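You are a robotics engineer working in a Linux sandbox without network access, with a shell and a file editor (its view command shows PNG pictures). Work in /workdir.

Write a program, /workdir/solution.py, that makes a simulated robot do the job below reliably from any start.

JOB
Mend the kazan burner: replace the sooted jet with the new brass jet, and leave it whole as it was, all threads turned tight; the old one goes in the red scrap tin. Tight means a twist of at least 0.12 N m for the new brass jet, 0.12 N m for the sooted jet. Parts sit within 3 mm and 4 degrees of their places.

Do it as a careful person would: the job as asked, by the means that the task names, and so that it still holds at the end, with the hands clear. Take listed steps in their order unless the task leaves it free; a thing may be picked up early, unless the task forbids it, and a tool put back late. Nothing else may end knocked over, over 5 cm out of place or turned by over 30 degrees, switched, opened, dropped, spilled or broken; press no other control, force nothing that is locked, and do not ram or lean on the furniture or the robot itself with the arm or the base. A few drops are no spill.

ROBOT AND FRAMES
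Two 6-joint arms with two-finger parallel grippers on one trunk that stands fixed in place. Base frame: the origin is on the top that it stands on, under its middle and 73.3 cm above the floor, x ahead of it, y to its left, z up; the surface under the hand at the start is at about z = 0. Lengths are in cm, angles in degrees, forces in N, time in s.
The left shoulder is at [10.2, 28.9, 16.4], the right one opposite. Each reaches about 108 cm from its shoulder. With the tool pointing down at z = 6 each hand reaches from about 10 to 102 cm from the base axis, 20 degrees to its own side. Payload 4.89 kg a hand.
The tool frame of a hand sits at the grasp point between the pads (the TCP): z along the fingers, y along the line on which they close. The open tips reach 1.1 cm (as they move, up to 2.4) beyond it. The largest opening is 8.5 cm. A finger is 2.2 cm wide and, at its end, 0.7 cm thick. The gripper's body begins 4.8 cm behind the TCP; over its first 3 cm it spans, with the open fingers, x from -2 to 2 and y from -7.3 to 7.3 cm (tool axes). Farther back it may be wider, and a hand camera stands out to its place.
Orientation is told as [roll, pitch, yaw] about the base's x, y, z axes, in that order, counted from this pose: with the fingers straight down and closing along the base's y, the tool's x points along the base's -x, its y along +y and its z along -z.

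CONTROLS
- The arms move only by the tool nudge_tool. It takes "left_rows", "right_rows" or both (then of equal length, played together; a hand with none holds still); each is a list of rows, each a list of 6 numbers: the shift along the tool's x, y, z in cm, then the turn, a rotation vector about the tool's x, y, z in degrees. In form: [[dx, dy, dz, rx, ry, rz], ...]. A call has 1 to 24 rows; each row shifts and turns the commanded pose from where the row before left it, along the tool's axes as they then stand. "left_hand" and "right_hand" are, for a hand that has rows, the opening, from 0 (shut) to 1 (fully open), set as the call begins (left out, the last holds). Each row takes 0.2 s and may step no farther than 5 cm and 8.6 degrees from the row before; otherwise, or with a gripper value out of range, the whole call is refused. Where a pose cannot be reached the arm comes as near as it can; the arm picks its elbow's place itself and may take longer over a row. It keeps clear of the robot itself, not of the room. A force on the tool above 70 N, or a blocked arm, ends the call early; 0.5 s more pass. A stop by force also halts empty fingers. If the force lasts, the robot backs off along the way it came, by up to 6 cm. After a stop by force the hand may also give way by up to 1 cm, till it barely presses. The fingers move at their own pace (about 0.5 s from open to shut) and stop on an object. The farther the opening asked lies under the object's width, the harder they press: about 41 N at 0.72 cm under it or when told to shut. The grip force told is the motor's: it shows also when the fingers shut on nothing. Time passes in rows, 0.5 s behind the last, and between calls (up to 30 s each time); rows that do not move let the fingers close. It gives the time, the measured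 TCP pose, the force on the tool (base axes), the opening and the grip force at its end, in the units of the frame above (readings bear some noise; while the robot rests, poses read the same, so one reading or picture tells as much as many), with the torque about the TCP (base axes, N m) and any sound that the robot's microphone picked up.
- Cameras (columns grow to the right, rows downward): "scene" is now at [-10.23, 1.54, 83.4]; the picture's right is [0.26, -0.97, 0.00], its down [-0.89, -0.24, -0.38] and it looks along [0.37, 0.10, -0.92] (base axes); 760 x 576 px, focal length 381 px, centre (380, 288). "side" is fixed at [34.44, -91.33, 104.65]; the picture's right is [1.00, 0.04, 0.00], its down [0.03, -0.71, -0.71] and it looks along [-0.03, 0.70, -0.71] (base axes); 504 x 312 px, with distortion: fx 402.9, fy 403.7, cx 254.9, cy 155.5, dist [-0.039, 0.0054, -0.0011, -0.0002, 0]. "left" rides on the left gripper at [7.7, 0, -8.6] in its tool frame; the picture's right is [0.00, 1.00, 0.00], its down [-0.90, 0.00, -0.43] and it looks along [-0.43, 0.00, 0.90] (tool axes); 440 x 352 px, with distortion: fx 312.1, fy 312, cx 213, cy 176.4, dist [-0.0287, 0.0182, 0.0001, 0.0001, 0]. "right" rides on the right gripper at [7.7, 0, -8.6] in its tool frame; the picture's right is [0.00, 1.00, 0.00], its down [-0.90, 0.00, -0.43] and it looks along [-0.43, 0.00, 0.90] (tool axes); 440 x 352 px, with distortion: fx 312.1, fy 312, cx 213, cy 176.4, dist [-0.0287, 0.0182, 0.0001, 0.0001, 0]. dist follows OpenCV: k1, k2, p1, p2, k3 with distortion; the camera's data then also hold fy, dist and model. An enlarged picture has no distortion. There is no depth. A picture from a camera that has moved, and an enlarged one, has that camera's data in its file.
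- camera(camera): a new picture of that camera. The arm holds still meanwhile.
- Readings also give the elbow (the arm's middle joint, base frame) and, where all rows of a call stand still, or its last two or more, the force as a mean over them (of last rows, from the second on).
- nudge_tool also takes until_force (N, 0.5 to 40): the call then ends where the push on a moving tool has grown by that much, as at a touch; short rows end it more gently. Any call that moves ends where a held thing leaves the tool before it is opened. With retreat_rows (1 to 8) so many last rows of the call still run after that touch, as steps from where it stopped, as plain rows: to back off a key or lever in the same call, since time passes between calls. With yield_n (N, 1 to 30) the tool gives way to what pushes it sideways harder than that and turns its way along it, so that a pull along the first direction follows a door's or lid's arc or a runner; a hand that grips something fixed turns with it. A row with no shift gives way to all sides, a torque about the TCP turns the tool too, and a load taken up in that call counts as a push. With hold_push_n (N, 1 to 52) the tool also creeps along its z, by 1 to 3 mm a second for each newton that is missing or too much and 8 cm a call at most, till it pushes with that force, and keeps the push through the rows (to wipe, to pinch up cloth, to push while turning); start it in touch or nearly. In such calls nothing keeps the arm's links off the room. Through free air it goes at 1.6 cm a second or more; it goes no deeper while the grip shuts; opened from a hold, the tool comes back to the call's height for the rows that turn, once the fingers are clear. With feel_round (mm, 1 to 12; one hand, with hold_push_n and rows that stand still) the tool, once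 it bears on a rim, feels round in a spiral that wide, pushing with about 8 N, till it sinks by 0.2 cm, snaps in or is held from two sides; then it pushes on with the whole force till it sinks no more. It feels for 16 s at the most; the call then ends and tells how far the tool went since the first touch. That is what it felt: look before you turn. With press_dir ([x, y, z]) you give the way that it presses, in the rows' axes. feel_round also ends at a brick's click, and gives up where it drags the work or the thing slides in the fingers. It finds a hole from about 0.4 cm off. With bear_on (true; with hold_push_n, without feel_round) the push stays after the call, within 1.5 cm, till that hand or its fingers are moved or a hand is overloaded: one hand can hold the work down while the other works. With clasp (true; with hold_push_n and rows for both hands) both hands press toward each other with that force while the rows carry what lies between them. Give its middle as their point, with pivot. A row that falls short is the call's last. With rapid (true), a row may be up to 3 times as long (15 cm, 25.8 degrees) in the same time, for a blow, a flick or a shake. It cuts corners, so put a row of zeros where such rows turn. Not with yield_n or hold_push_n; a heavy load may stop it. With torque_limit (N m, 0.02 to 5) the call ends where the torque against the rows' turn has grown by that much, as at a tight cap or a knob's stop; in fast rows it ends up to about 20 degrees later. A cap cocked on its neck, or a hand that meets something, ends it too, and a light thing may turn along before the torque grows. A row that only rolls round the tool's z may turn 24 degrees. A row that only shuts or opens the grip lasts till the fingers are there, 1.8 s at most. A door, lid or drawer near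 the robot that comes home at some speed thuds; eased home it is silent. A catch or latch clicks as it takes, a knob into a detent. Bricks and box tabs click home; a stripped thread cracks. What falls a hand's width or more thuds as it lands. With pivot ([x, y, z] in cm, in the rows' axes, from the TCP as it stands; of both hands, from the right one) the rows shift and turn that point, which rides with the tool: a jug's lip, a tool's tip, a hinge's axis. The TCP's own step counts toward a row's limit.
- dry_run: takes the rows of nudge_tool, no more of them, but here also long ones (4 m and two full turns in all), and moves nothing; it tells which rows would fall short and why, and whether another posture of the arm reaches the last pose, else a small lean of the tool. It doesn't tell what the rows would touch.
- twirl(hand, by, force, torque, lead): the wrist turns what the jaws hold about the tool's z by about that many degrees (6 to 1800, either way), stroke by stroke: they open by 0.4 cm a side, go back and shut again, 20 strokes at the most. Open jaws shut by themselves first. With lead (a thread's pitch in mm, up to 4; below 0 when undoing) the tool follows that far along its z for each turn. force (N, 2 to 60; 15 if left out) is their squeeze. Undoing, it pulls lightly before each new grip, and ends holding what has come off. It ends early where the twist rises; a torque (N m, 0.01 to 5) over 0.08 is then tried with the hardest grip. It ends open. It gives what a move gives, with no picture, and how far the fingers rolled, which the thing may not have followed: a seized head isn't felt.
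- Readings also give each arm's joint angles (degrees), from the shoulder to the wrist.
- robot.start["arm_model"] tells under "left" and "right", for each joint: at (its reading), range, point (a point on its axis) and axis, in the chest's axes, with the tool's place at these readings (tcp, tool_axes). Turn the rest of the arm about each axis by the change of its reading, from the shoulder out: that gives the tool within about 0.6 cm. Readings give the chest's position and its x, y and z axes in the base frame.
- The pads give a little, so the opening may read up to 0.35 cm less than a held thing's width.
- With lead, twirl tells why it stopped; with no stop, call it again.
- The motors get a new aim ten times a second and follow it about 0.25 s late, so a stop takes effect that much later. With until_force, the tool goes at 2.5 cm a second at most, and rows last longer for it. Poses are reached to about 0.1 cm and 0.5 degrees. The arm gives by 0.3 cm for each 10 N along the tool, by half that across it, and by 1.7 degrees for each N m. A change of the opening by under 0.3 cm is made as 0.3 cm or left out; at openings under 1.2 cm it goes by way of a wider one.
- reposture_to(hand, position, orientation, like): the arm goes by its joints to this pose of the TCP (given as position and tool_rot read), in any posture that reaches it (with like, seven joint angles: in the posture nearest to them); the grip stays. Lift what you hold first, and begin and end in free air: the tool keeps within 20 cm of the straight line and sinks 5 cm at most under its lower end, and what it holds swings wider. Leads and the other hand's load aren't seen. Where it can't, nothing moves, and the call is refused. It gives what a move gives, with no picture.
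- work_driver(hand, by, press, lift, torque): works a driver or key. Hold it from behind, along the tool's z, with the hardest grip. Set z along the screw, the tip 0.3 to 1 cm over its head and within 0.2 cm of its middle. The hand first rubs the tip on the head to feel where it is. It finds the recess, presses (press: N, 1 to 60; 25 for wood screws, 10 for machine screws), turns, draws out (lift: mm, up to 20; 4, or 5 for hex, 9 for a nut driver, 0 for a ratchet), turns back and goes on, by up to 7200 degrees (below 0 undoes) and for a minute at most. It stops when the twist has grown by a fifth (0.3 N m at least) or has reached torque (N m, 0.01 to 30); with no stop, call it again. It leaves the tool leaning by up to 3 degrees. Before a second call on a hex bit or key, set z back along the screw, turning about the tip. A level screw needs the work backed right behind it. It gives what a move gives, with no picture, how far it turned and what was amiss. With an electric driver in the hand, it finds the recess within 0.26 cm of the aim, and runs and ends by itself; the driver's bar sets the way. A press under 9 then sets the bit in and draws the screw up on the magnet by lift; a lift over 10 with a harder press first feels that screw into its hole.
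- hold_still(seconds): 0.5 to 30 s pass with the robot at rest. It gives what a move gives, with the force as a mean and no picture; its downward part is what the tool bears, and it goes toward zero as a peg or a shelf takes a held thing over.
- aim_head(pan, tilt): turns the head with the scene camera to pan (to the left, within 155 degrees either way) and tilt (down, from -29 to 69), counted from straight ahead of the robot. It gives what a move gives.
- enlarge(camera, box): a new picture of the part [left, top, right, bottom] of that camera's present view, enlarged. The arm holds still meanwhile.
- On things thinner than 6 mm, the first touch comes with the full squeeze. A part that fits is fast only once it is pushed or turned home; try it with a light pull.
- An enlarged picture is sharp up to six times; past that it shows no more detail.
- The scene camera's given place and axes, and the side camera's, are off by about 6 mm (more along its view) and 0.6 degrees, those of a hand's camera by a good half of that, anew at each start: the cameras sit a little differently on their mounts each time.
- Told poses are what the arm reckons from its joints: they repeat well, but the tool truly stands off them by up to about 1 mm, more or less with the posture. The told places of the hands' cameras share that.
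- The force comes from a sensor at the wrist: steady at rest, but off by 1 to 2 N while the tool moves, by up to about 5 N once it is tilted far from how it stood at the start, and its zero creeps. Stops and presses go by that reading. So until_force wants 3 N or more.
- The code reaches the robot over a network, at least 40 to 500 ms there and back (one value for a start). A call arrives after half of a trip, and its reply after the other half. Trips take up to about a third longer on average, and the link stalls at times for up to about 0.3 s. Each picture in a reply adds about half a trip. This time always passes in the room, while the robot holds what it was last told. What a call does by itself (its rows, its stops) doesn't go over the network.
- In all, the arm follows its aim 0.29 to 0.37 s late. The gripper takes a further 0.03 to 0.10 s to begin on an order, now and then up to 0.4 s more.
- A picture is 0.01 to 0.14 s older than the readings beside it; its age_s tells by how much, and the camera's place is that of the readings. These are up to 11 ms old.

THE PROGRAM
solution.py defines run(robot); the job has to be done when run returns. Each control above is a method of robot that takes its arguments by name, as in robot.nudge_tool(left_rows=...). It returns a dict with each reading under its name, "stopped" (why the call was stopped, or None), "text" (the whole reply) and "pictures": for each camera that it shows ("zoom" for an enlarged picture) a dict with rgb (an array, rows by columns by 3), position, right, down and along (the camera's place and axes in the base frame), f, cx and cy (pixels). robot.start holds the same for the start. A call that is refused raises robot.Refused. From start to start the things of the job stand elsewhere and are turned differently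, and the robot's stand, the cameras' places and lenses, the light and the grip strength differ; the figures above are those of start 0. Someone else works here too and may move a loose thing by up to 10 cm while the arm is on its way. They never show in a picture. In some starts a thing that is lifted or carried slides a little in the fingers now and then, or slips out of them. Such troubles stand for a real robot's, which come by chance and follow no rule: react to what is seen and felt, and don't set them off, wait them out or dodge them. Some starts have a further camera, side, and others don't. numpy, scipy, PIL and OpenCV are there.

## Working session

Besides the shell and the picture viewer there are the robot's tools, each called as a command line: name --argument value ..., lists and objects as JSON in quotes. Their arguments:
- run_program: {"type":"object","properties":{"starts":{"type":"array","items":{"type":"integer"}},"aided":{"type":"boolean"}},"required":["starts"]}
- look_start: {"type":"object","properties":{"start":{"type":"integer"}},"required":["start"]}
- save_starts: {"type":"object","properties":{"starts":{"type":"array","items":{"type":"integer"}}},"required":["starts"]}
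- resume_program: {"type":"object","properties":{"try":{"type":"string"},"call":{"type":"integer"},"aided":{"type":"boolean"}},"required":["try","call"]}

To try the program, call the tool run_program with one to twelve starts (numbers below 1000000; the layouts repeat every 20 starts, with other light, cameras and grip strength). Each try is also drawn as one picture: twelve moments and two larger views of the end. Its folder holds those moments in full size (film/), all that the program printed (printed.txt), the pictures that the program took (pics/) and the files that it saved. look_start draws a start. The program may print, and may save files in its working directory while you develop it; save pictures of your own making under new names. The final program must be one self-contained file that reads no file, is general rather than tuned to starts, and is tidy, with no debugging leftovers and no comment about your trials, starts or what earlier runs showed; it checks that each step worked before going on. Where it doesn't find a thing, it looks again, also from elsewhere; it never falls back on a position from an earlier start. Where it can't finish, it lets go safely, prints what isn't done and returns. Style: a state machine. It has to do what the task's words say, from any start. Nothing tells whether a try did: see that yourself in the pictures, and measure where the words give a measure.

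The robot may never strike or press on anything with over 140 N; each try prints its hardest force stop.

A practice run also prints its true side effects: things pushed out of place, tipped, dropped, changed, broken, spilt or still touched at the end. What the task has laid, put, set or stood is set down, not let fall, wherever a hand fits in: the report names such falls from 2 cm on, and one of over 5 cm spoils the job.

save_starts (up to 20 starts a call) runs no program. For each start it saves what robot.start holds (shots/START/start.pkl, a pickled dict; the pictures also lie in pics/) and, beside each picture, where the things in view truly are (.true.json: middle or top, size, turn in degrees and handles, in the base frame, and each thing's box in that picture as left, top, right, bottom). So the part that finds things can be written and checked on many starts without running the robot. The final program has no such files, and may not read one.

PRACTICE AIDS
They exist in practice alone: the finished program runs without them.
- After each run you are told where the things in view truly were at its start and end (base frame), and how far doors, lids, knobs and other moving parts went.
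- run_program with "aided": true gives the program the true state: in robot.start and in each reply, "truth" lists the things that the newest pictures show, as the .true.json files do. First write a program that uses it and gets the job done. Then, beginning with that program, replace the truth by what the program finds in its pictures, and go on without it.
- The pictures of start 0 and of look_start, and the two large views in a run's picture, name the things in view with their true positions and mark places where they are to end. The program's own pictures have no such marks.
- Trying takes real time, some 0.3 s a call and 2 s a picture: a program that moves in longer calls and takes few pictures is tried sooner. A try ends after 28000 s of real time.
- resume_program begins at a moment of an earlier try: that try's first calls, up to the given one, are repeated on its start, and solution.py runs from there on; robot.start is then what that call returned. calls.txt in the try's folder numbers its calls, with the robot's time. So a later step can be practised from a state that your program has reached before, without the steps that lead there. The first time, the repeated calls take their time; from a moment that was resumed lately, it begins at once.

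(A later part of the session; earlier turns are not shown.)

```bash
cd /workdir && wc src/*.py && cat src/s1_geom.py src/s2_models.py
```

```text
  256  1137  9667 src/s1_geom.py
  130  1016  7222 src/s2_models.py
  287  1852 15890 src/s3_vision.py
  164  1001  8462 src/s4_arm.py
  310  2074 16907 src/s5_plan.py
  142   943  7762 src/s6_eyes.py
  329  1420 13911 src/s7_job.py
 1618  9443 79821 total
"""Mends the kazan burner: strips it, swaps the sooted jet for the brass one and builds it up again.

The left arm does the work and its hand camera does the looking. Every thing is found by fitting
its model to pictures, before it is taken and again after it is put down, and the next step is
always chosen from what was last seen. Lengths are in cm, angles in degrees, forces in N.
"""
import functools
import itertools
from collections import Counter, namedtuple

import cv2
import numpy as np
from scipy import ndimage
from scipy.spatial.transform import Rotation

# ------------------------------------------------------------------------------------ geometry

X, Y, Z = np.eye(3)
DOWN = np.diag([-1.0, 1.0, -1.0])


def length(v):
    return np.linalg.norm(v, axis=-1)


def unit(v):
    return v / np.maximum(length(v), 1e-9)[..., None]


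def turn(vector):
    """Rotation matrix of a rotation vector in degrees."""
    return Rotation.from_rotvec(vector, degrees=True).as_matrix()


def turn_vector(matrix):
    return Rotation.from_matrix(matrix).as_rotvec(degrees=True)


def lean_vector(axis):
    """The least rotation that takes the upward direction to this axis."""
    side = np.cross(Z, axis)
    angle = np.degrees(np.arctan2(length(side), axis[2]))
    return angle * (unit(side) if length(side) > 1e-6 else Y)


def bearing(v):
    return np.degrees(np.arctan2(v[1], v[0]))


def heading(angle):
    return np.array([np.cos(np.radians(angle)), np.sin(np.radians(angle)), 0.0])


def wrapped(angle, period=360.0):
    return (angle + period / 2) % period - period / 2


def step_up(value, edge, softness):
    """A soft step from 0 to 1 at the edge."""
    return 0.5 + 0.5 * np.tanh((value - edge) / softness)


def cheapest(options):
    """Options that begin with their cost, by rising cost and without those that cannot be had."""
    return sorted((option for option in options if np.isfinite(option[0])), key=lambda option: option[0])


class Pose:
    def __init__(self, p=(0, 0, 0), R=np.eye(3)):
        self.p, self.R = np.array(p, float), np.array(R, float)

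    def __matmul__(self, other):
        return Pose(self.world(other.p), self.R @ other.R)

    def __add__(self, shift):
        return Pose(self.p + shift, self.R)

    def inverse(self):
        return Pose(-self.p @ self.R, self.R.T)

    def world(self, points):
        return points @ self.R.T + self.p

    def local(self, points):
        return (points - self.p) @ self.R

    def turned(self, vector, about):
        return Pose(about + turn(vector) @ (self.p - about), turn(vector) @ self.R)

    @property
    def axis(self):
        return self.R[:, 2]

    @property
    def tilt(self):
        return np.degrees(np.arccos(np.clip(self.R[2, 2], -1, 1)))

    @property
    def yaw(self):
        return bearing((turn(-lean_vector(self.axis)) @ self.R)[:, 0])


def along(start, end, spacing):
    """Evenly spread points between two points, the ends left out."""
    count = max(1, int(np.ceil(length(end - start) / spacing)))
    return start + np.outer((np.arange(count) + 0.5) / count, end - start)


def lattice(low, high, step):
    return np.moveaxis(np.mgrid[tuple(slice(a, b, float(step)) for a, b in zip(low, high))], 0, -1)


def box(r0, r1, z0, z1):
    return [(r0, z0), (r1, z0), (r1, z1), (r0, z1)]


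class Outline:
    """A counter-clockwise polygon in (r, z), with its signed distance kept as a raster."""
    STEP, MARGIN = 0.05, 3.0

    def __init__(self, corners):
        self.corners = np.array(corners, float)
        self.sides = list(zip(self.corners, np.roll(self.corners, -1, 0)))
        self.normals = np.array([unit(np.array([b[1] - a[1], a[0] - b[0]])) for a, b in self.sides])
        self.low = self.corners.min(0) - self.MARGIN
        columns, rows = ((self.corners.max(0) + self.MARGIN - self.low) / self.STEP).astype(int)
        inside = np.zeros((rows, columns), np.uint8)
        cv2.fillPoly(inside, [np.int32((self.corners - self.low) / self.STEP * 16)], 1, shift=4)
        to_in, to_out = (cv2.distanceTransform(m, cv2.DIST_L2, 5) for m in (1 - inside, inside))
        self.raster = (to_in - to_out + inside) * self.STEP

    def distance(self, r, z):
        u, v = (r - self.low[0]) / self.STEP, (z - self.low[1]) / self.STEP
        i, j = np.clip(u, 0, self.raster.shape[1] - 1), np.clip(v, 0, self.raster.shape[0] - 1)
        near = self.raster[(j + 0.5).astype(int), (i + 0.5).astype(int)]
        return near + np.hypot(u - i, v - j) * self.STEP

    def rim(self, spacing):
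        return np.vstack([self.corners] + [along(a, b, spacing) for a, b in self.sides])


class Turned:
    """An outline swept round the z axis. Corners at r = -1 close it across the axis."""
    FACETS = 48

    def __init__(self, corners, spacing=0.5):
        self.outline, self.spacing = Outline(corners), spacing

    def distance(self, p):
        return self.outline.distance(np.hypot(p[..., 0], p[..., 1]), p[..., 2])

    def skin(self):
        return np.array([r * heading(a) + z * Z for r, z in self.outline.rim(self.spacing) if r > 0
                         for a in np.linspace(0, 360, int(6.3 * r / self.spacing) + 2)[1:]])

    def edges(self):
        """Rows of point, tangent, the normals of the two faces that meet there, and sharpness."""
        outline, half = self.outline, 180 / self.FACETS
        for angle in np.arange(self.FACETS) * 2 * half:
            def spun(v, offset=0.0):
                return v[0] * heading(angle + offset) + v[1] * Z
            for k, (a, b) in enumerate(outline.sides):
                before, normal = outline.normals[k - 1], outline.normals[k]
                if a[0] > 0:
                    yield (spun(a), heading(angle + 90), spun(before), spun(normal),
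                           before @ normal < 0.8)
                if normal[0] > 0.3:
                    for point in along(a, b, 0.25):
                        yield spun(point), unit(spun(b - a)), spun(normal, -half), spun(normal, half), False


class Slabs:
    """An outline given a thickness, standing upright at each of some bearings."""

    def __init__(self, corners, thickness, bearings=(0,), spacing=0.5):
        self.outline, self.half, self.spacing = Outline(corners), thickness / 2, spacing
        self.frames = [turn(angle * Z) for angle in bearings]

    def distance(self, p):
        nearest = np.inf
        for frame in self.frames:
            q = p @ frame
            a, b = self.outline.distance(q[..., 0], q[..., 2]), np.abs(q[..., 1]) - self.half
            nearest = np.minimum(nearest, np.where((a > 0) & (b > 0), np.hypot(a, b), np.maximum(a, b)))
        return nearest

    def skin(self):
        low, high = self.outline.corners.min(0), self.outline.corners.max(0)
        face = np.mgrid[low[0]:high[0]:self.spacing, low[1]:high[1]:self.spacing].reshape(2, -1).T
        face = face[self.outline.distance(*face.T) < -self.spacing / 3]
        across = np.linspace(-self.half, self.half, int(2 * self.half / self.spacing) + 2)
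        points = [(r, y, z) for r, z in self.outline.rim(self.spacing) for y in across]
        points += [(r, y, z) for r, z in face for y in (-self.half, self.half)]
        return np.vstack([np.array(points) @ frame.T for frame in self.frames])

    def edges(self):
        for frame in self.frames:
            plane, across = frame[:, [0, 2]], frame[:, 1]
            normals = self.outline.normals @ plane.T
            for k, (a, b) in enumerate(np.array(self.outline.sides) @ plane.T):
                for face, point in itertools.product((across, -across), along(a, b, 0.6)):
                    yield point + self.half * face, unit(b - a), face, normals[k], True
                for point in along(a - self.half * across, a + self.half * across, 0.6):
                    yield point, across, normals[k - 1], normals[k], True


class Shape:
    """A solid made of pieces: its distance field, points on its skin, and its edges."""

    def __init__(self, *pieces):
        self.pieces = pieces
        skins = [piece.skin() for piece in pieces]
        self.skin = np.vstack(skins)
        self.grain = np.repeat([piece.spacing for piece in pieces], [len(s) for s in skins])
        self.middle = (self.skin.min(0) + self.skin.max(0)) / 2 * Z
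        self.radius = length(self.skin - self.middle).max()

    def distance(self, p):
        return np.min([piece.distance(p) for piece in self.pieces], axis=0)

    def edges(self):
        rows = [row for piece in self.pieces for row in piece.edges()]
        return [np.array(column) for column in zip(*rows)]

    def core(self):
        """Points spread through the inside."""
        points = np.random.default_rng(0).uniform(self.skin.min(0), self.skin.max(0), (6000, 3))
        return points[self.distance(points) < -0.12][:120]


class Body(namedtuple('Body', 'shape pose colour', defaults=[None])):
    """A shape at a pose."""

    @property
    def middle(self):
        return self.pose.world(self.shape.middle)

    @property
    def skin(self):
        return self.pose.world(self.shape.skin)

    def distance(self, points):
        """Exact near the body, and a lower bound far from it."""
        distance = length(points - self.middle) - self.shape.radius
        near = distance < 4
        if near.any():
            distance[near] = self.shape.distance(self.pose.local(points[near]))
        return distance


def nearest(bodies, points):
    """Distance of each point from the nearest of the bodies."""
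    return np.min([np.full(points.shape[:-1], np.inf)] + [b.distance(points) for b in bodies], axis=0)


# -------------------------------------------------------------------------------------- models

def tip_reach(opening):
    """How far the fingertips stand beyond the TCP."""
    return np.interp(opening, [0, 1.3, 3.5, 4.5, 6, 8.5], [2.42, 2.45, 2.31, 2.19, 1.9, 1.09])


@functools.lru_cache(maxsize=None)
def hand_shape(opening):
    """The gripper with its camera and the wrist behind it, in the tool frame."""
    y, tip, both = opening / 2, tip_reach(opening), (90, 270)
    knee = -6.2 - 0.3 * opening
    finger = [(y, tip - 4.2), (y + 1.35, tip - 4.2), (y + 1.35, tip - 0.7), (y + 0.7, tip - 0.55),
              (y + 0.7, tip), (y, tip)]
    links = [(0.5, -9), (6.4, knee - 0.9), (6.9, knee + 0.6), (y + 3, tip - 4.4), (y + 1.3, tip - 4.1),
             (y, tip - 4.1), (0.5, -4.8)]
    return Shape(Slabs(finger, 2.2, both, 0.45), Slabs(links, 3.8, both, 0.9),
                 Slabs(box(0, 4.2, -10, -4.8), 4.0, both, 1.6),
                 Slabs([(3, -12.8), (8.6, -11.4), (9.9, -9.9), (8.3, -8.1), (6.5, -9)], 2.8, spacing=1.0),
                 Slabs(box(-5.3, -3, -12.3, -8.1), 3.6, spacing=1.2),
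                 Turned([(-1, -30), (4.6, -30), (4.6, -17), (3.9, -16), (3.9, -9.8), (-1, -9.8)], 2.5))


class Grip(namedtuple('Grip', 'tool opening width depth lean cost')):
    """The tool's pose in a thing's frame, the opening to come with and the width to end at."""


def grips(radius, height, depth, width, slack, leans=(0,), pitch=15, roll=0, aside=0.0, cost=0):
    """Grips all round a thing that close along a radius, or rolled from there.

    The fingertips pass the point at this radius and height by the depth. A leaning hand may be set
    aside, so that the point lies nearer to the leading corner of the pads.
    """
    found = []
    for angle, lean, flip in itertools.product(range(0, 360, pitch), leans, (0, 180)):
        axes = turn((angle - 90) * Z) @ turn(lean * Y) @ DOWN @ turn((flip + roll) * Z)
        point = radius * heading(angle) + height * Z + (depth - tip_reach(width)) * axes[:, 2]
        point -= aside * np.sign(round(axes[2, 0] * axes[2, 2], 3)) * axes[:, 0]
        if radius or angle < 180 or lean % 180:
            found.append(Grip(Pose(point, axes), round(width + slack, 1), width, depth, abs(lean), cost))
    return found


def edge_grips(radius, height, width, pitch=15, cost=5):
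    """Grips that come from the side, reach in to this radius and close along the thing's axis."""
    return [grip._replace(depth=1.0) for grip in grips(0, height, -radius, width, 1.4, (90,), pitch, 90, cost=cost)]


class Model:
    """What is known of a kind of thing. Its frame is at the middle of its foot, z along its axis.

    seat is the height of its foot on the burner. The spare grips are for when it lies awkwardly.
    rests are the tilts at which it lies on a table, and halfways those at which it is let go when it
    cannot be set upright in one go. symmetry is the turn about its axis that leaves it as it was
    (0 for any), and a reversible thing is the same either way up. play is how far a fitted pose may
    be from a pose of rest and still be taken for it, and sure is the share of its contour that must
    be found in the pictures.
    """

    def __init__(self, name, shape, colour, seat=None, holds=(), spare=(), rests=(0, 180), halfways=(25, 55, 180),
                 symmetry=0, reversible=False, play=0.26, sure=0.58):
        self.name, self.shape, self.colour, self.seat = name, shape, colour, seat
        self.grips, self.spare_grips, self.rests, self.halfways = holds, spare, rests, halfways
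        self.symmetry, self.reversible, self.play, self.sure = symmetry, reversible, play, sure

    def resting(self, place, axes):
        """The pose with these axes that lies on the table with its middle over the place."""
        middle = axes @ self.shape.middle
        return Pose((place[0] - middle[0], place[1] - middle[1], -(self.shape.skin @ axes[2]).min()), axes)

    def likest(self, pose, other):
        """Of the poses that look the same as this one, the one turned most like the other."""
        spins = [pose @ Pose(R=turn(angle * Z)) for angle in range(0, 360, self.symmetry or 1)]
        return max(spins, key=lambda spun: np.trace(spun.R.T @ other.R))

    def overturned(self, pose):
        across = unit(np.cross(pose.axis, Z)) if 20 < pose.tilt < 160 else pose.R[:, 0]
        return pose.turned(180 * across, pose.world(self.shape.middle))


MAST = Body(Shape(Turned([(-1, 0), (5.2, 0), (5.2, 4), (3.5, 5), (3.5, 9), (-1, 9)], 1.2),
                  Slabs([(-11, 8), (8, 8), (8, 11.5), (1.5, 11.5), (-4, 30), (-8, 30), (-2.5, 11.5), (-11, 11.5)],
                        4.6, spacing=1.2)), Pose(), 'dark')
BASE = {
    'green': Shape(Slabs(box(-8.3, 8.3, 0, 0.6), 16.6, spacing=0.8)),
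    'dark': Shape(Slabs([(7.75, 0.6), (9.85, 0.6), (9.85, 13.1), (9.65, 13.1), (9.2, 11.8), (7.75, 11.8)], 0.8,
                        (45, 135, 225, 315))),
    'grey': Shape(Turned([(-1, 0.6), (3.3, 0.6), (3.3, 1.3), (3, 1.5), (3, 3), (1.85, 3), (1.85, 4.3), (1.55, 4.6),
                          (0.4, 4.6), (0.4, 5.5), (-1, 5.5)]),
                  Slabs(box(3, 9.6, 1, 2.6), 1.6)),
    'brass': Shape(Slabs(box(9.6, 11.2, 0.7, 2.9), 2.2))}
PIPE_NUT = np.array([10.3, 0, 2.4])

RING = Model(
    'support ring',
    Shape(Turned(box(7.97, 9.17, 0, 1)),
          Slabs([(7.97, 1), (9.05, 1), (9.05, 3.4), (3.6, 2.3), (3.6, 1.9)], 0.5, (0, 90, 180, 270))),
    'dark', 11.8, grips(6.35, 2.1, 1.25, 5.45, 1.4, (0, -15, 15), 90), symmetry=90)
CAP = Model(
    'flame cap',
    Shape(Turned([(1.8, 0.7), (3.5, 0.7), (3.5, 0), (3.9, 0), (4.2, 0.3), (4.2, 0.7), (5.3, 0.7), (5.3, 0.95),
                  (3.5, 1.22), (1.8, 1.3)])),
    'dark', 11.1, grips(3.37, 0.8, 0.62, 3.88, 1.2))
FLAME_RING = Model(
    'flame ring',
    Shape(Turned([(4.3, 0), (4.87, 0), (5, 0.15), (5, 1.65), (4.87, 1.8), (4.3, 1.8)])),
    'brass', 10.0, grips(4.58, 1.5, 0.52, 0.84, 1.5), rests=(0, 90), reversible=True)
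HEAD = Model(
    'burner head',
    Shape(Turned([(1.97, 0), (2.7, 0), (2.7, 6.2), (5.4, 6.2), (5.58, 6.6), (5.54, 7.8), (5.25, 7.8), (5.1, 7),
                  (1.97, 7)])),
    'grey', 3.0,
    grips(3.58, 7, 1.7, 3.88, 1.4) + grips(0, 2.2, 1.3, 5.4, 1.8, (115, 125, 140, 180)),
    rests=(0, 65.5, 180), halfway=65.5)
JET = Shape(Turned([(0.5, 0), (1.19, 0), (1.19, 1.85), (0.7, 2.1), (0.4, 3), (0.12, 3), (0.12, 2.5),
                    (-1, 2.5), (-1, 1.2), (0.5, 1.2)], 0.3))
JET_GRIPS = (grips(0, 1.1, 0.7, 2.35, 1.4) + grips(0, 1.2, 0.3, 2.35, 1.6, (45,))
             + grips(0, 1.0, 0.75, 2.35, 1.6, (90,)) + grips(0, 1.0, 0.55, 2.35, 1.6, (70, 110))
             + grips(0, 1.5, 0.55, 2.95, 1.2, (90,), roll=90, cost=7))
NEW_JET = Model('new brass jet', JET, 'brass', 4.6, JET_GRIPS, rests=(0, 90), halfway=90, play=0.33)
OLD_JET = Model('sooted jet', JET, 'grey', 4.6, JET_GRIPS, rests=(0, 90), halfway=90, play=0.33)
TIN = Model(
    'scrap tin',
    Shape(Slabs(box(5.15, 5.42, 0.5, 2.5), 7.6, (0, 180)), Slabs(box(4.15, 4.42, 0.5, 2.5), 9.6, (90, 270)),
          Slabs(box(-5, 5, 0, 0.4), 8)),
    'red', rests=(0,), symmetry=180, play=1.0, sure=0.4)
TIN_FLOOR = 0.4
STACK = [HEAD, FLAME_RING, CAP, RING]
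```

```bash
cd /workdir && cat src/s3_vision.py
```

```text
# -------------------------------------------------------------------------------------- vision

def log_colour(rgb):
    """Redness, blueness and brightness, in which light and colour cast only add a constant."""
    r, g, b = cv2.split(np.log(cv2.GaussianBlur(np.float32(rgb), (0, 0), 1.1) + 6))
    return np.dstack([r - g, b - g, (r + g + b) / 3])


def commonest_colour(colours, start=None):
    """The peak of the colours' spread, or the peak nearest to a given colour."""
    colours = colours[::3, ::3].reshape(-1, 3)
    if start is None:
        counts, red, blue = np.histogram2d(*colours[:, :2].T, 60, [(-0.6, 0.6)] * 2)
        i, j = np.unravel_index(ndimage.gaussian_filter(counts, 1).argmax(), counts.shape)
        start = np.array([red[i], blue[j], 0])
    near = length(colours[:, :2] - start[:2]) < 0.05
    return np.median(colours[near], 0) if near.mean() > 0.08 else start


def camera_pose(picture):
    axes = np.column_stack([picture[key] for key in ('right', 'down', 'along')])
    return Pose(picture['position'], Rotation.from_matrix(axes).as_matrix())


class Eye:
    """What is learnt about the hand camera: the error of its mount, the shift between what it sees
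    and what the fingers feel, and the table's colour."""
    DOUBT = np.array([0.4] * 3 + [np.radians(0.4)] * 3)

    def __init__(self):
        self.error, self.shift, self.table = np.zeros(6), np.zeros(3), None

    def corrected(self, told):
        return told @ Pose(self.error[:3], turn(np.degrees(self.error[3:]))) + self.shift


class View:
    """An undistorted picture, with the camera's place and the hand that may be in it."""
    FAR = 1000.0

    def __init__(self, picture, eye, hand):
        self.told, self.eye, self.hand = camera_pose(picture), eye, hand
        self.focus, self.centre = picture['f'], np.array([picture['cx'], picture['cy']])
        self.size = np.array(picture['rgb'].shape[1::-1])
        self.tone = cv2.GaussianBlur(np.sqrt(np.float32(picture['rgb']) + 4), (0, 0), 1.0)
        colours = log_colour(picture['rgb'])
        table = commonest_colour(colours, eye.table)
        if eye.table is None:
            eye.table = table
        red, blue, light = cv2.split(np.float32(colours - table))
        plain = np.maximum(step_up(-red, 0.06, 0.02), step_up(blue, 0.13, 0.03)) * step_up(-red, -0.2, 0.05)
        green = step_up(-red - blue / 2, 0.24, 0.05)
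        self.share = {
            'table': step_up(-np.hypot(red / 0.06, blue / 0.13), -1, 0.25) * step_up(light, -1.1, 0.2),
            'brass': step_up(-blue, 0.19, 0.05) * step_up(-red, -0.35, 0.05),
            'red': step_up(red + blue, 0.3, 0.08),
            'grey': plain * (1 - green) * step_up(light - blue, -1.3, 0.25),
            'dark': np.maximum(plain * step_up(blue - light, 0.5, 0.2), step_up(-light, 1.2, 0.15)) * (1 - green)}

    @property
    def camera(self):
        return self.eye.corrected(self.told)

    def project(self, points):
        """Pixels of points, and the pixels that a centimetre spans at each."""
        local = self.camera.local(points)
        scale = self.focus / np.maximum(local[..., 2], 1)
        return local[..., :2] * scale[..., None] + self.centre, scale

    def rays(self, pixels):
        flat = (pixels - self.centre) / self.focus
        return np.column_stack([flat, np.ones(len(flat))]) @ self.camera.R.T

    def holds(self, pixels, margin=0):
        return ((pixels >= margin) & (pixels <= self.size - 1 - margin)).all(-1)

    def read(self, image, points):
        """The image's values where the points show, and 0 for points outside the picture."""
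        pixels = self.project(points)[0]
        u, v = np.moveaxis(np.clip(pixels + 0.5, 0, self.size - 1).astype(int), -1, 0)
        return image[v, u] * self.holds(pixels)

    def depths(self, bodies, margin):
        """At each pixel, how far off the hand or the nearest of the bodies is, or FAR where none shows."""
        points, grain = (np.concatenate(column) for column in
                         zip(*((body.skin, body.shape.grain) for body in [self.hand, *bodies])))
        depth, (pixels, scale) = self.camera.local(points)[:, 2], self.project(points)
        image = np.full(self.size[::-1], self.FAR, np.float32)
        for k in np.argsort(-depth)[:(depth > 7).sum()]:
            size = int(scale[k] * (0.5 * grain[k] + margin) + 1)
            cv2.circle(image, (int(pixels[k, 0]), int(pixels[k, 1])), size, float(depth[k]), -1)
        return image

    def uncovered(self, bodies, margin):
        """Which pixels show neither these bodies nor the hand."""
        return self.depths(bodies, margin) == self.FAR

    def visible_edges(self, body, others):
        """The body's edges in sight: points, tangents, outward directions, and which are its contour."""
        points, tangents, first, second, sharp = body.shape.edges
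        sight = unit(body.pose.local(self.camera.p) - points)
        a, b = (first * sight).sum(1) > 0, (second * sight).sum(1) > 0
        keep = np.flatnonzero((a != b) | (a & sharp))
        keep = keep[self.holds(self.project(body.pose.world(points[keep]))[0], 6)]
        outward = unit(first[keep] + second[keep])
        lines = (points[keep] + 0.08 * outward)[:, None] + sight[keep, None] * np.linspace(-10.65, 10.65, 72)[:, None]
        behind, before = (half.min(1) > 0 for half in np.split(body.shape.distance(lines), 2, axis=1))
        keep, outward, contour = keep[before], outward[before], (behind & (a != b)[keep])[before]
        start, way = body.pose.world(points[keep, None]), sight[keep, None] @ body.pose.R.T
        clear = nearest(others, start + way * np.arange(0.4, 14, 0.4)[:, None]).min(1) > 0.02
        last = np.minimum(np.arange(4, 15, 0.5), length(start - self.camera.p))[..., None]
        clear &= self.hand.distance(self.camera.p - way * last).min(1) > 0.15
        return points[keep][clear], tangents[keep][clear], outward[clear], contour[clear]

    def match(self, edges, pose, colour, reach):
        """Seeks each edge across itself. Gives the points, the planes they were seen in, and how clearly."""
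        points, tangents, outward, contour = edges
        points = pose.world(points)
        pixels, scale = self.project(points)
        run = unit(self.project(points + 0.01 * tangents @ pose.R.T)[0] - pixels)
        across = run[:, ::-1] * [1, -1]
        across *= np.where(((self.project(points + 0.01 * outward @ pose.R.T)[0] - pixels) * across).sum(1) < 0,
                           -1, 1)[:, None]
        spread, side = max(reach * scale.mean(), 1.2), int(np.clip(0.14 * scale.mean(), 2, 5))
        taps = np.arange(-int(2.5 * spread) - side - 1, int(2.5 * spread) + side + 2)
        lines = np.float32(pixels[:, None] + taps[:, None] * across[:, None])
        tone, share = (cv2.remap(image, lines, None, cv2.INTER_LINEAR, borderMode=cv2.BORDER_REPLICATE)
                       for image in (self.tone, self.share[colour]))
        contrast = length(np.gradient(tone, axis=1))[:, side:-side]
        inside, outside, taps = share[:, :-2 * side], share[:, 2 * side:], taps[side:-side]
        fitting = inside * np.where(contour[:, None], 1 - 0.6 * outside, 0.4 * outside)
        peak = (contrast >= np.roll(contrast, 1, 1)) & (contrast >= np.roll(contrast, -1, 1))
        clarity = peak * fitting * np.tanh(contrast / 0.3)
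        best = (clarity * np.sqrt(contrast) * np.exp(-0.5 * (taps / spread) ** 2))[:, 1:-1].argmax(1) + 1
        rows = np.arange(len(best))
        before, top, after = (contrast[rows, best + k] for k in (-1, 0, 1))
        offset = taps[best] + np.clip(0.5 * (after - before) / np.maximum(2 * top - before - after, 1e-6), -1, 1)
        seen = pixels + offset[:, None] * across
        return points, unit(np.cross(self.rays(seen), self.rays(seen + run))), clarity[rows, best], scale


class Sighting(namedtuple('Sighting', 'pose agreement support')):
    """A fitted pose. agreement is the share of its contour that was found; support counts its inner edges too."""

    @property
    def merit(self):
        return self.agreement + self.support


def fit(model, pose, views, others, reach=0.6, level=False, calibrate=False):
    """Draws a model's edges onto those in the pictures.

    With level, its height and tilt stay as they are. With calibrate, the camera's mount is solved too.
    """
    eye, edges = views[0].eye, None
    agreement = support = 0.0
    for count, scope in enumerate(np.geomspace(reach, 0.06, 9)):
        body = Body(model.shape, pose)
        if count in (0, 3, 6):
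            edges = [view.visible_edges(body, others) for view in views]
        rows, misses, weights, found, contour = [], [], [], [], []
        for view, visible in zip(views, edges):
            if len(visible[0]) < 8:
                continue
            points, planes, clarity, scale = view.match(visible, pose, model.colour, scope)
            camera = view.camera
            miss = (planes * (points - camera.p)).sum(1)
            rows.append(np.hstack([planes, np.cross(points - body.middle, planes), -planes @ camera.R,
                                   -np.cross(points - camera.p, planes) @ camera.R]))
            misses.append(miss)
            blur = 0.04 + 0.5 / scale
            weights.append(clarity / (1 + (miss / np.maximum(scope, blur)) ** 2) / blur ** 2)
            found.append(np.minimum(1, 3 * clarity) * np.exp(-0.5 * (miss / (1.5 * blur)) ** 2))
            contour.append(visible[3])
        if not rows:
            return Sighting(pose, 0.0, 0.0)
        rows, misses, weights, found, contour = map(np.concatenate, (rows, misses, weights, found, contour))
        agreement, support = found[contour].sum() / max(contour.sum(), 20), found.mean()
        stiffness = np.diag([1.0] * 3 + [30.0] * 3 + list(30 / eye.DOUBT ** 2 if calibrate else [1e12] * 6))
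        if level:
            stiffness[[2, 3, 4], [2, 3, 4]] = 1e12
        if not model.symmetry:
            stiffness[3:6, 3:6] += 1e9 * np.outer(pose.axis, pose.axis)
        pull = np.concatenate([np.zeros(6), eye.error * calibrate])
        change = -np.linalg.solve(rows.T @ (rows * weights[:, None]) + stiffness,
                                  rows.T @ (weights * misses) + stiffness @ pull)
        pose = pose.turned(np.degrees(change[3:6]), body.middle) + change[:3]
        if calibrate:
            eye.error = eye.error + change[6:]
    return Sighting(pose, agreement, support)


class FreeSpace:
    """The space over the table that was seen to hold nothing but the known things, in cubes of 1 cm."""
    LOW, HIGH = np.array([-10, -70, 0]), np.array([100, 100, 29])

    def __init__(self, views, bodies):
        cubes = lattice(self.LOW, self.HIGH, 1)
        clear = np.any([view.read(view.share['table'] * view.uncovered([], 0.1), cubes) > 0.5 for view in views], 0)
        floor = ndimage.binary_opening(clear[:, :, 0], np.ones((3, 3))) | (nearest(bodies, cubes[:, :, 0]) < 2)
        patches = ndimage.label(floor)[0]
        floor = patches == np.bincount(patches[floor]).argmax()
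        floor |= ndimage.binary_closing(floor, iterations=3)
        self.floor = ndimage.distance_transform_edt(floor) - ndimage.distance_transform_edt(~floor)
        self.space = ndimage.distance_transform_edt(clear | floor[:, :, None]) - 0.5
        self.walls = cubes[floor, 0].max(0)[:2]

    def index(self, points):
        return tuple(np.moveaxis(np.clip(points - self.LOW + 0.5, 0, self.HIGH - self.LOW - 1).astype(int), -1, 0))

    def bare(self, points):
        """How far places lie within the bare table, below 0 outside it."""
        return self.floor[self.index(points)[:2]]

    def in_sight(self, view):
        """Which pixels of a view look down on the bare table, past all else that stands there."""
        rays = view.rays(np.mgrid[:view.size[1], :view.size[0]][::-1].reshape(2, -1).T)
        fall = rays / np.minimum(rays[:, 2:], -0.01)
        clear = self.bare(view.camera.p - fall * view.camera.p[2]) > 0
        for height in np.arange(4, min(self.HIGH[2] - 2, view.camera.p[2]), 4):
            clear &= self.space[self.index(view.camera.p + fall * (height - view.camera.p[2]))] > 0
        return clear.reshape(view.size[::-1])

    def room(self, points):
        """Distance from what else stands on the table, and from the walls that may rise behind it."""
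        clutter = np.maximum(self.space[self.index(points)], points[..., 2] - self.HIGH[2])
        return np.minimum(clutter, (self.walls - points[..., :2]).min(-1))


class Cloud:
    """How strongly the pictures say that a colour fills each small cube of a box of space."""

    def __init__(self, colour, views, bodies, free, low, high):
        self.low, self.step = np.array(low, float), min(0.5, (high[0] - low[0]) / 40)
        cubes = lattice(low, high, self.step)
        alike = [body for body in bodies if body.colour == colour or {body.colour, colour} == {'dark', 'grey'}]
        total, count = 0.0, 0.0
        for view in views:
            usable = view.uncovered(alike, 0.15) & (free.in_sight(view) if free else True)
            vote = np.where(usable, 2 * view.share[colour] - 1, -view.share['table'])
            shown = view.read(view.depths(bodies, 0), cubes) > view.camera.local(cubes)[..., 2] - 0.5
            total, count = total + view.read(vote, cubes) * shown, count + view.read(usable, cubes) * shown
        self.value = total / np.maximum(count, np.clip(0.6 * len(views), 1.5, 2.5))
        likely = self.value > 0
        self.value[likely] -= 2 * (nearest(bodies, cubes[likely]) < -0.1)
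        self.value[cubes[..., 2] < 0] = -1
        self.seeds = cubes[self.value > max(0.2, 0.6 * self.value.max())]

    def score(self, shape, places, axes):
        points = places[:, None] + np.einsum('nij,kj->nki', axes, shape.core)
        cubes = np.clip((points - self.low) / self.step + 0.5, 0, np.array(self.value.shape) - 1).astype(int)
        return self.value[cubes[..., 0], cubes[..., 1], cubes[..., 2]].mean(1)

    def poses(self, model, attitudes=None, height=None, wanted=3):
        """The best few poses of a model: in any attitude, or in given ones at a given foot height."""
        if not len(self.seeds):
            return []
        shape, random, count = model.shape, np.random.default_rng(1), 15000
        if attitudes is None:
            axes = turn(random.normal(0, 50, (count, 3)) * [1, 1, 3])
            freedom = np.ones(3), np.ones(3)
        else:
            axes = turn(random.uniform(0, 360, (count, 1)) * Z) @ turn(attitudes * Y)
            freedom = X + Y, Z
        inner = np.einsum('nij,nj->ni', axes, shape.core[random.integers(len(shape.core), size=count)])
        places = self.seeds[random.integers(len(self.seeds), size=count)] - inner
        if attitudes is not None:
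            places[:, 2] = height
        best = np.argsort(-self.score(shape, places, axes))[:60]
        places, axes = places[best], axes[best]
        for size in np.geomspace(2.4, 0.3, 10) * self.step:
            jitter = random.normal(0, size, (len(best), 30, 2, 3)) * freedom
            jitter[:, 0] = 0
            new_axes = turn(jitter[:, :, 1].reshape(-1, 3) * 45 / shape.radius) @ np.repeat(axes, 30, 0)
            new_places = ((places + axes @ shape.middle)[:, None] + jitter[:, :, 0]).reshape(-1, 3)
            new_places -= new_axes @ shape.middle
            scores = self.score(shape, new_places, new_axes).reshape(-1, 30)
            best = scores.argmax(1) + 30 * np.arange(len(scores))
            places, axes, scores = new_places[best], new_axes[best], scores.max(1)
        chosen = []
        for k in np.argsort(-scores):
            pose = Pose(places[k], axes[k])
            if scores[k] > 0.15 and all(length(pose.p - c.p) > 3 * self.step or pose.axis @ c.axis < 0.93 for c in chosen):
                chosen.append(pose)
        return chosen[:wanted]
```

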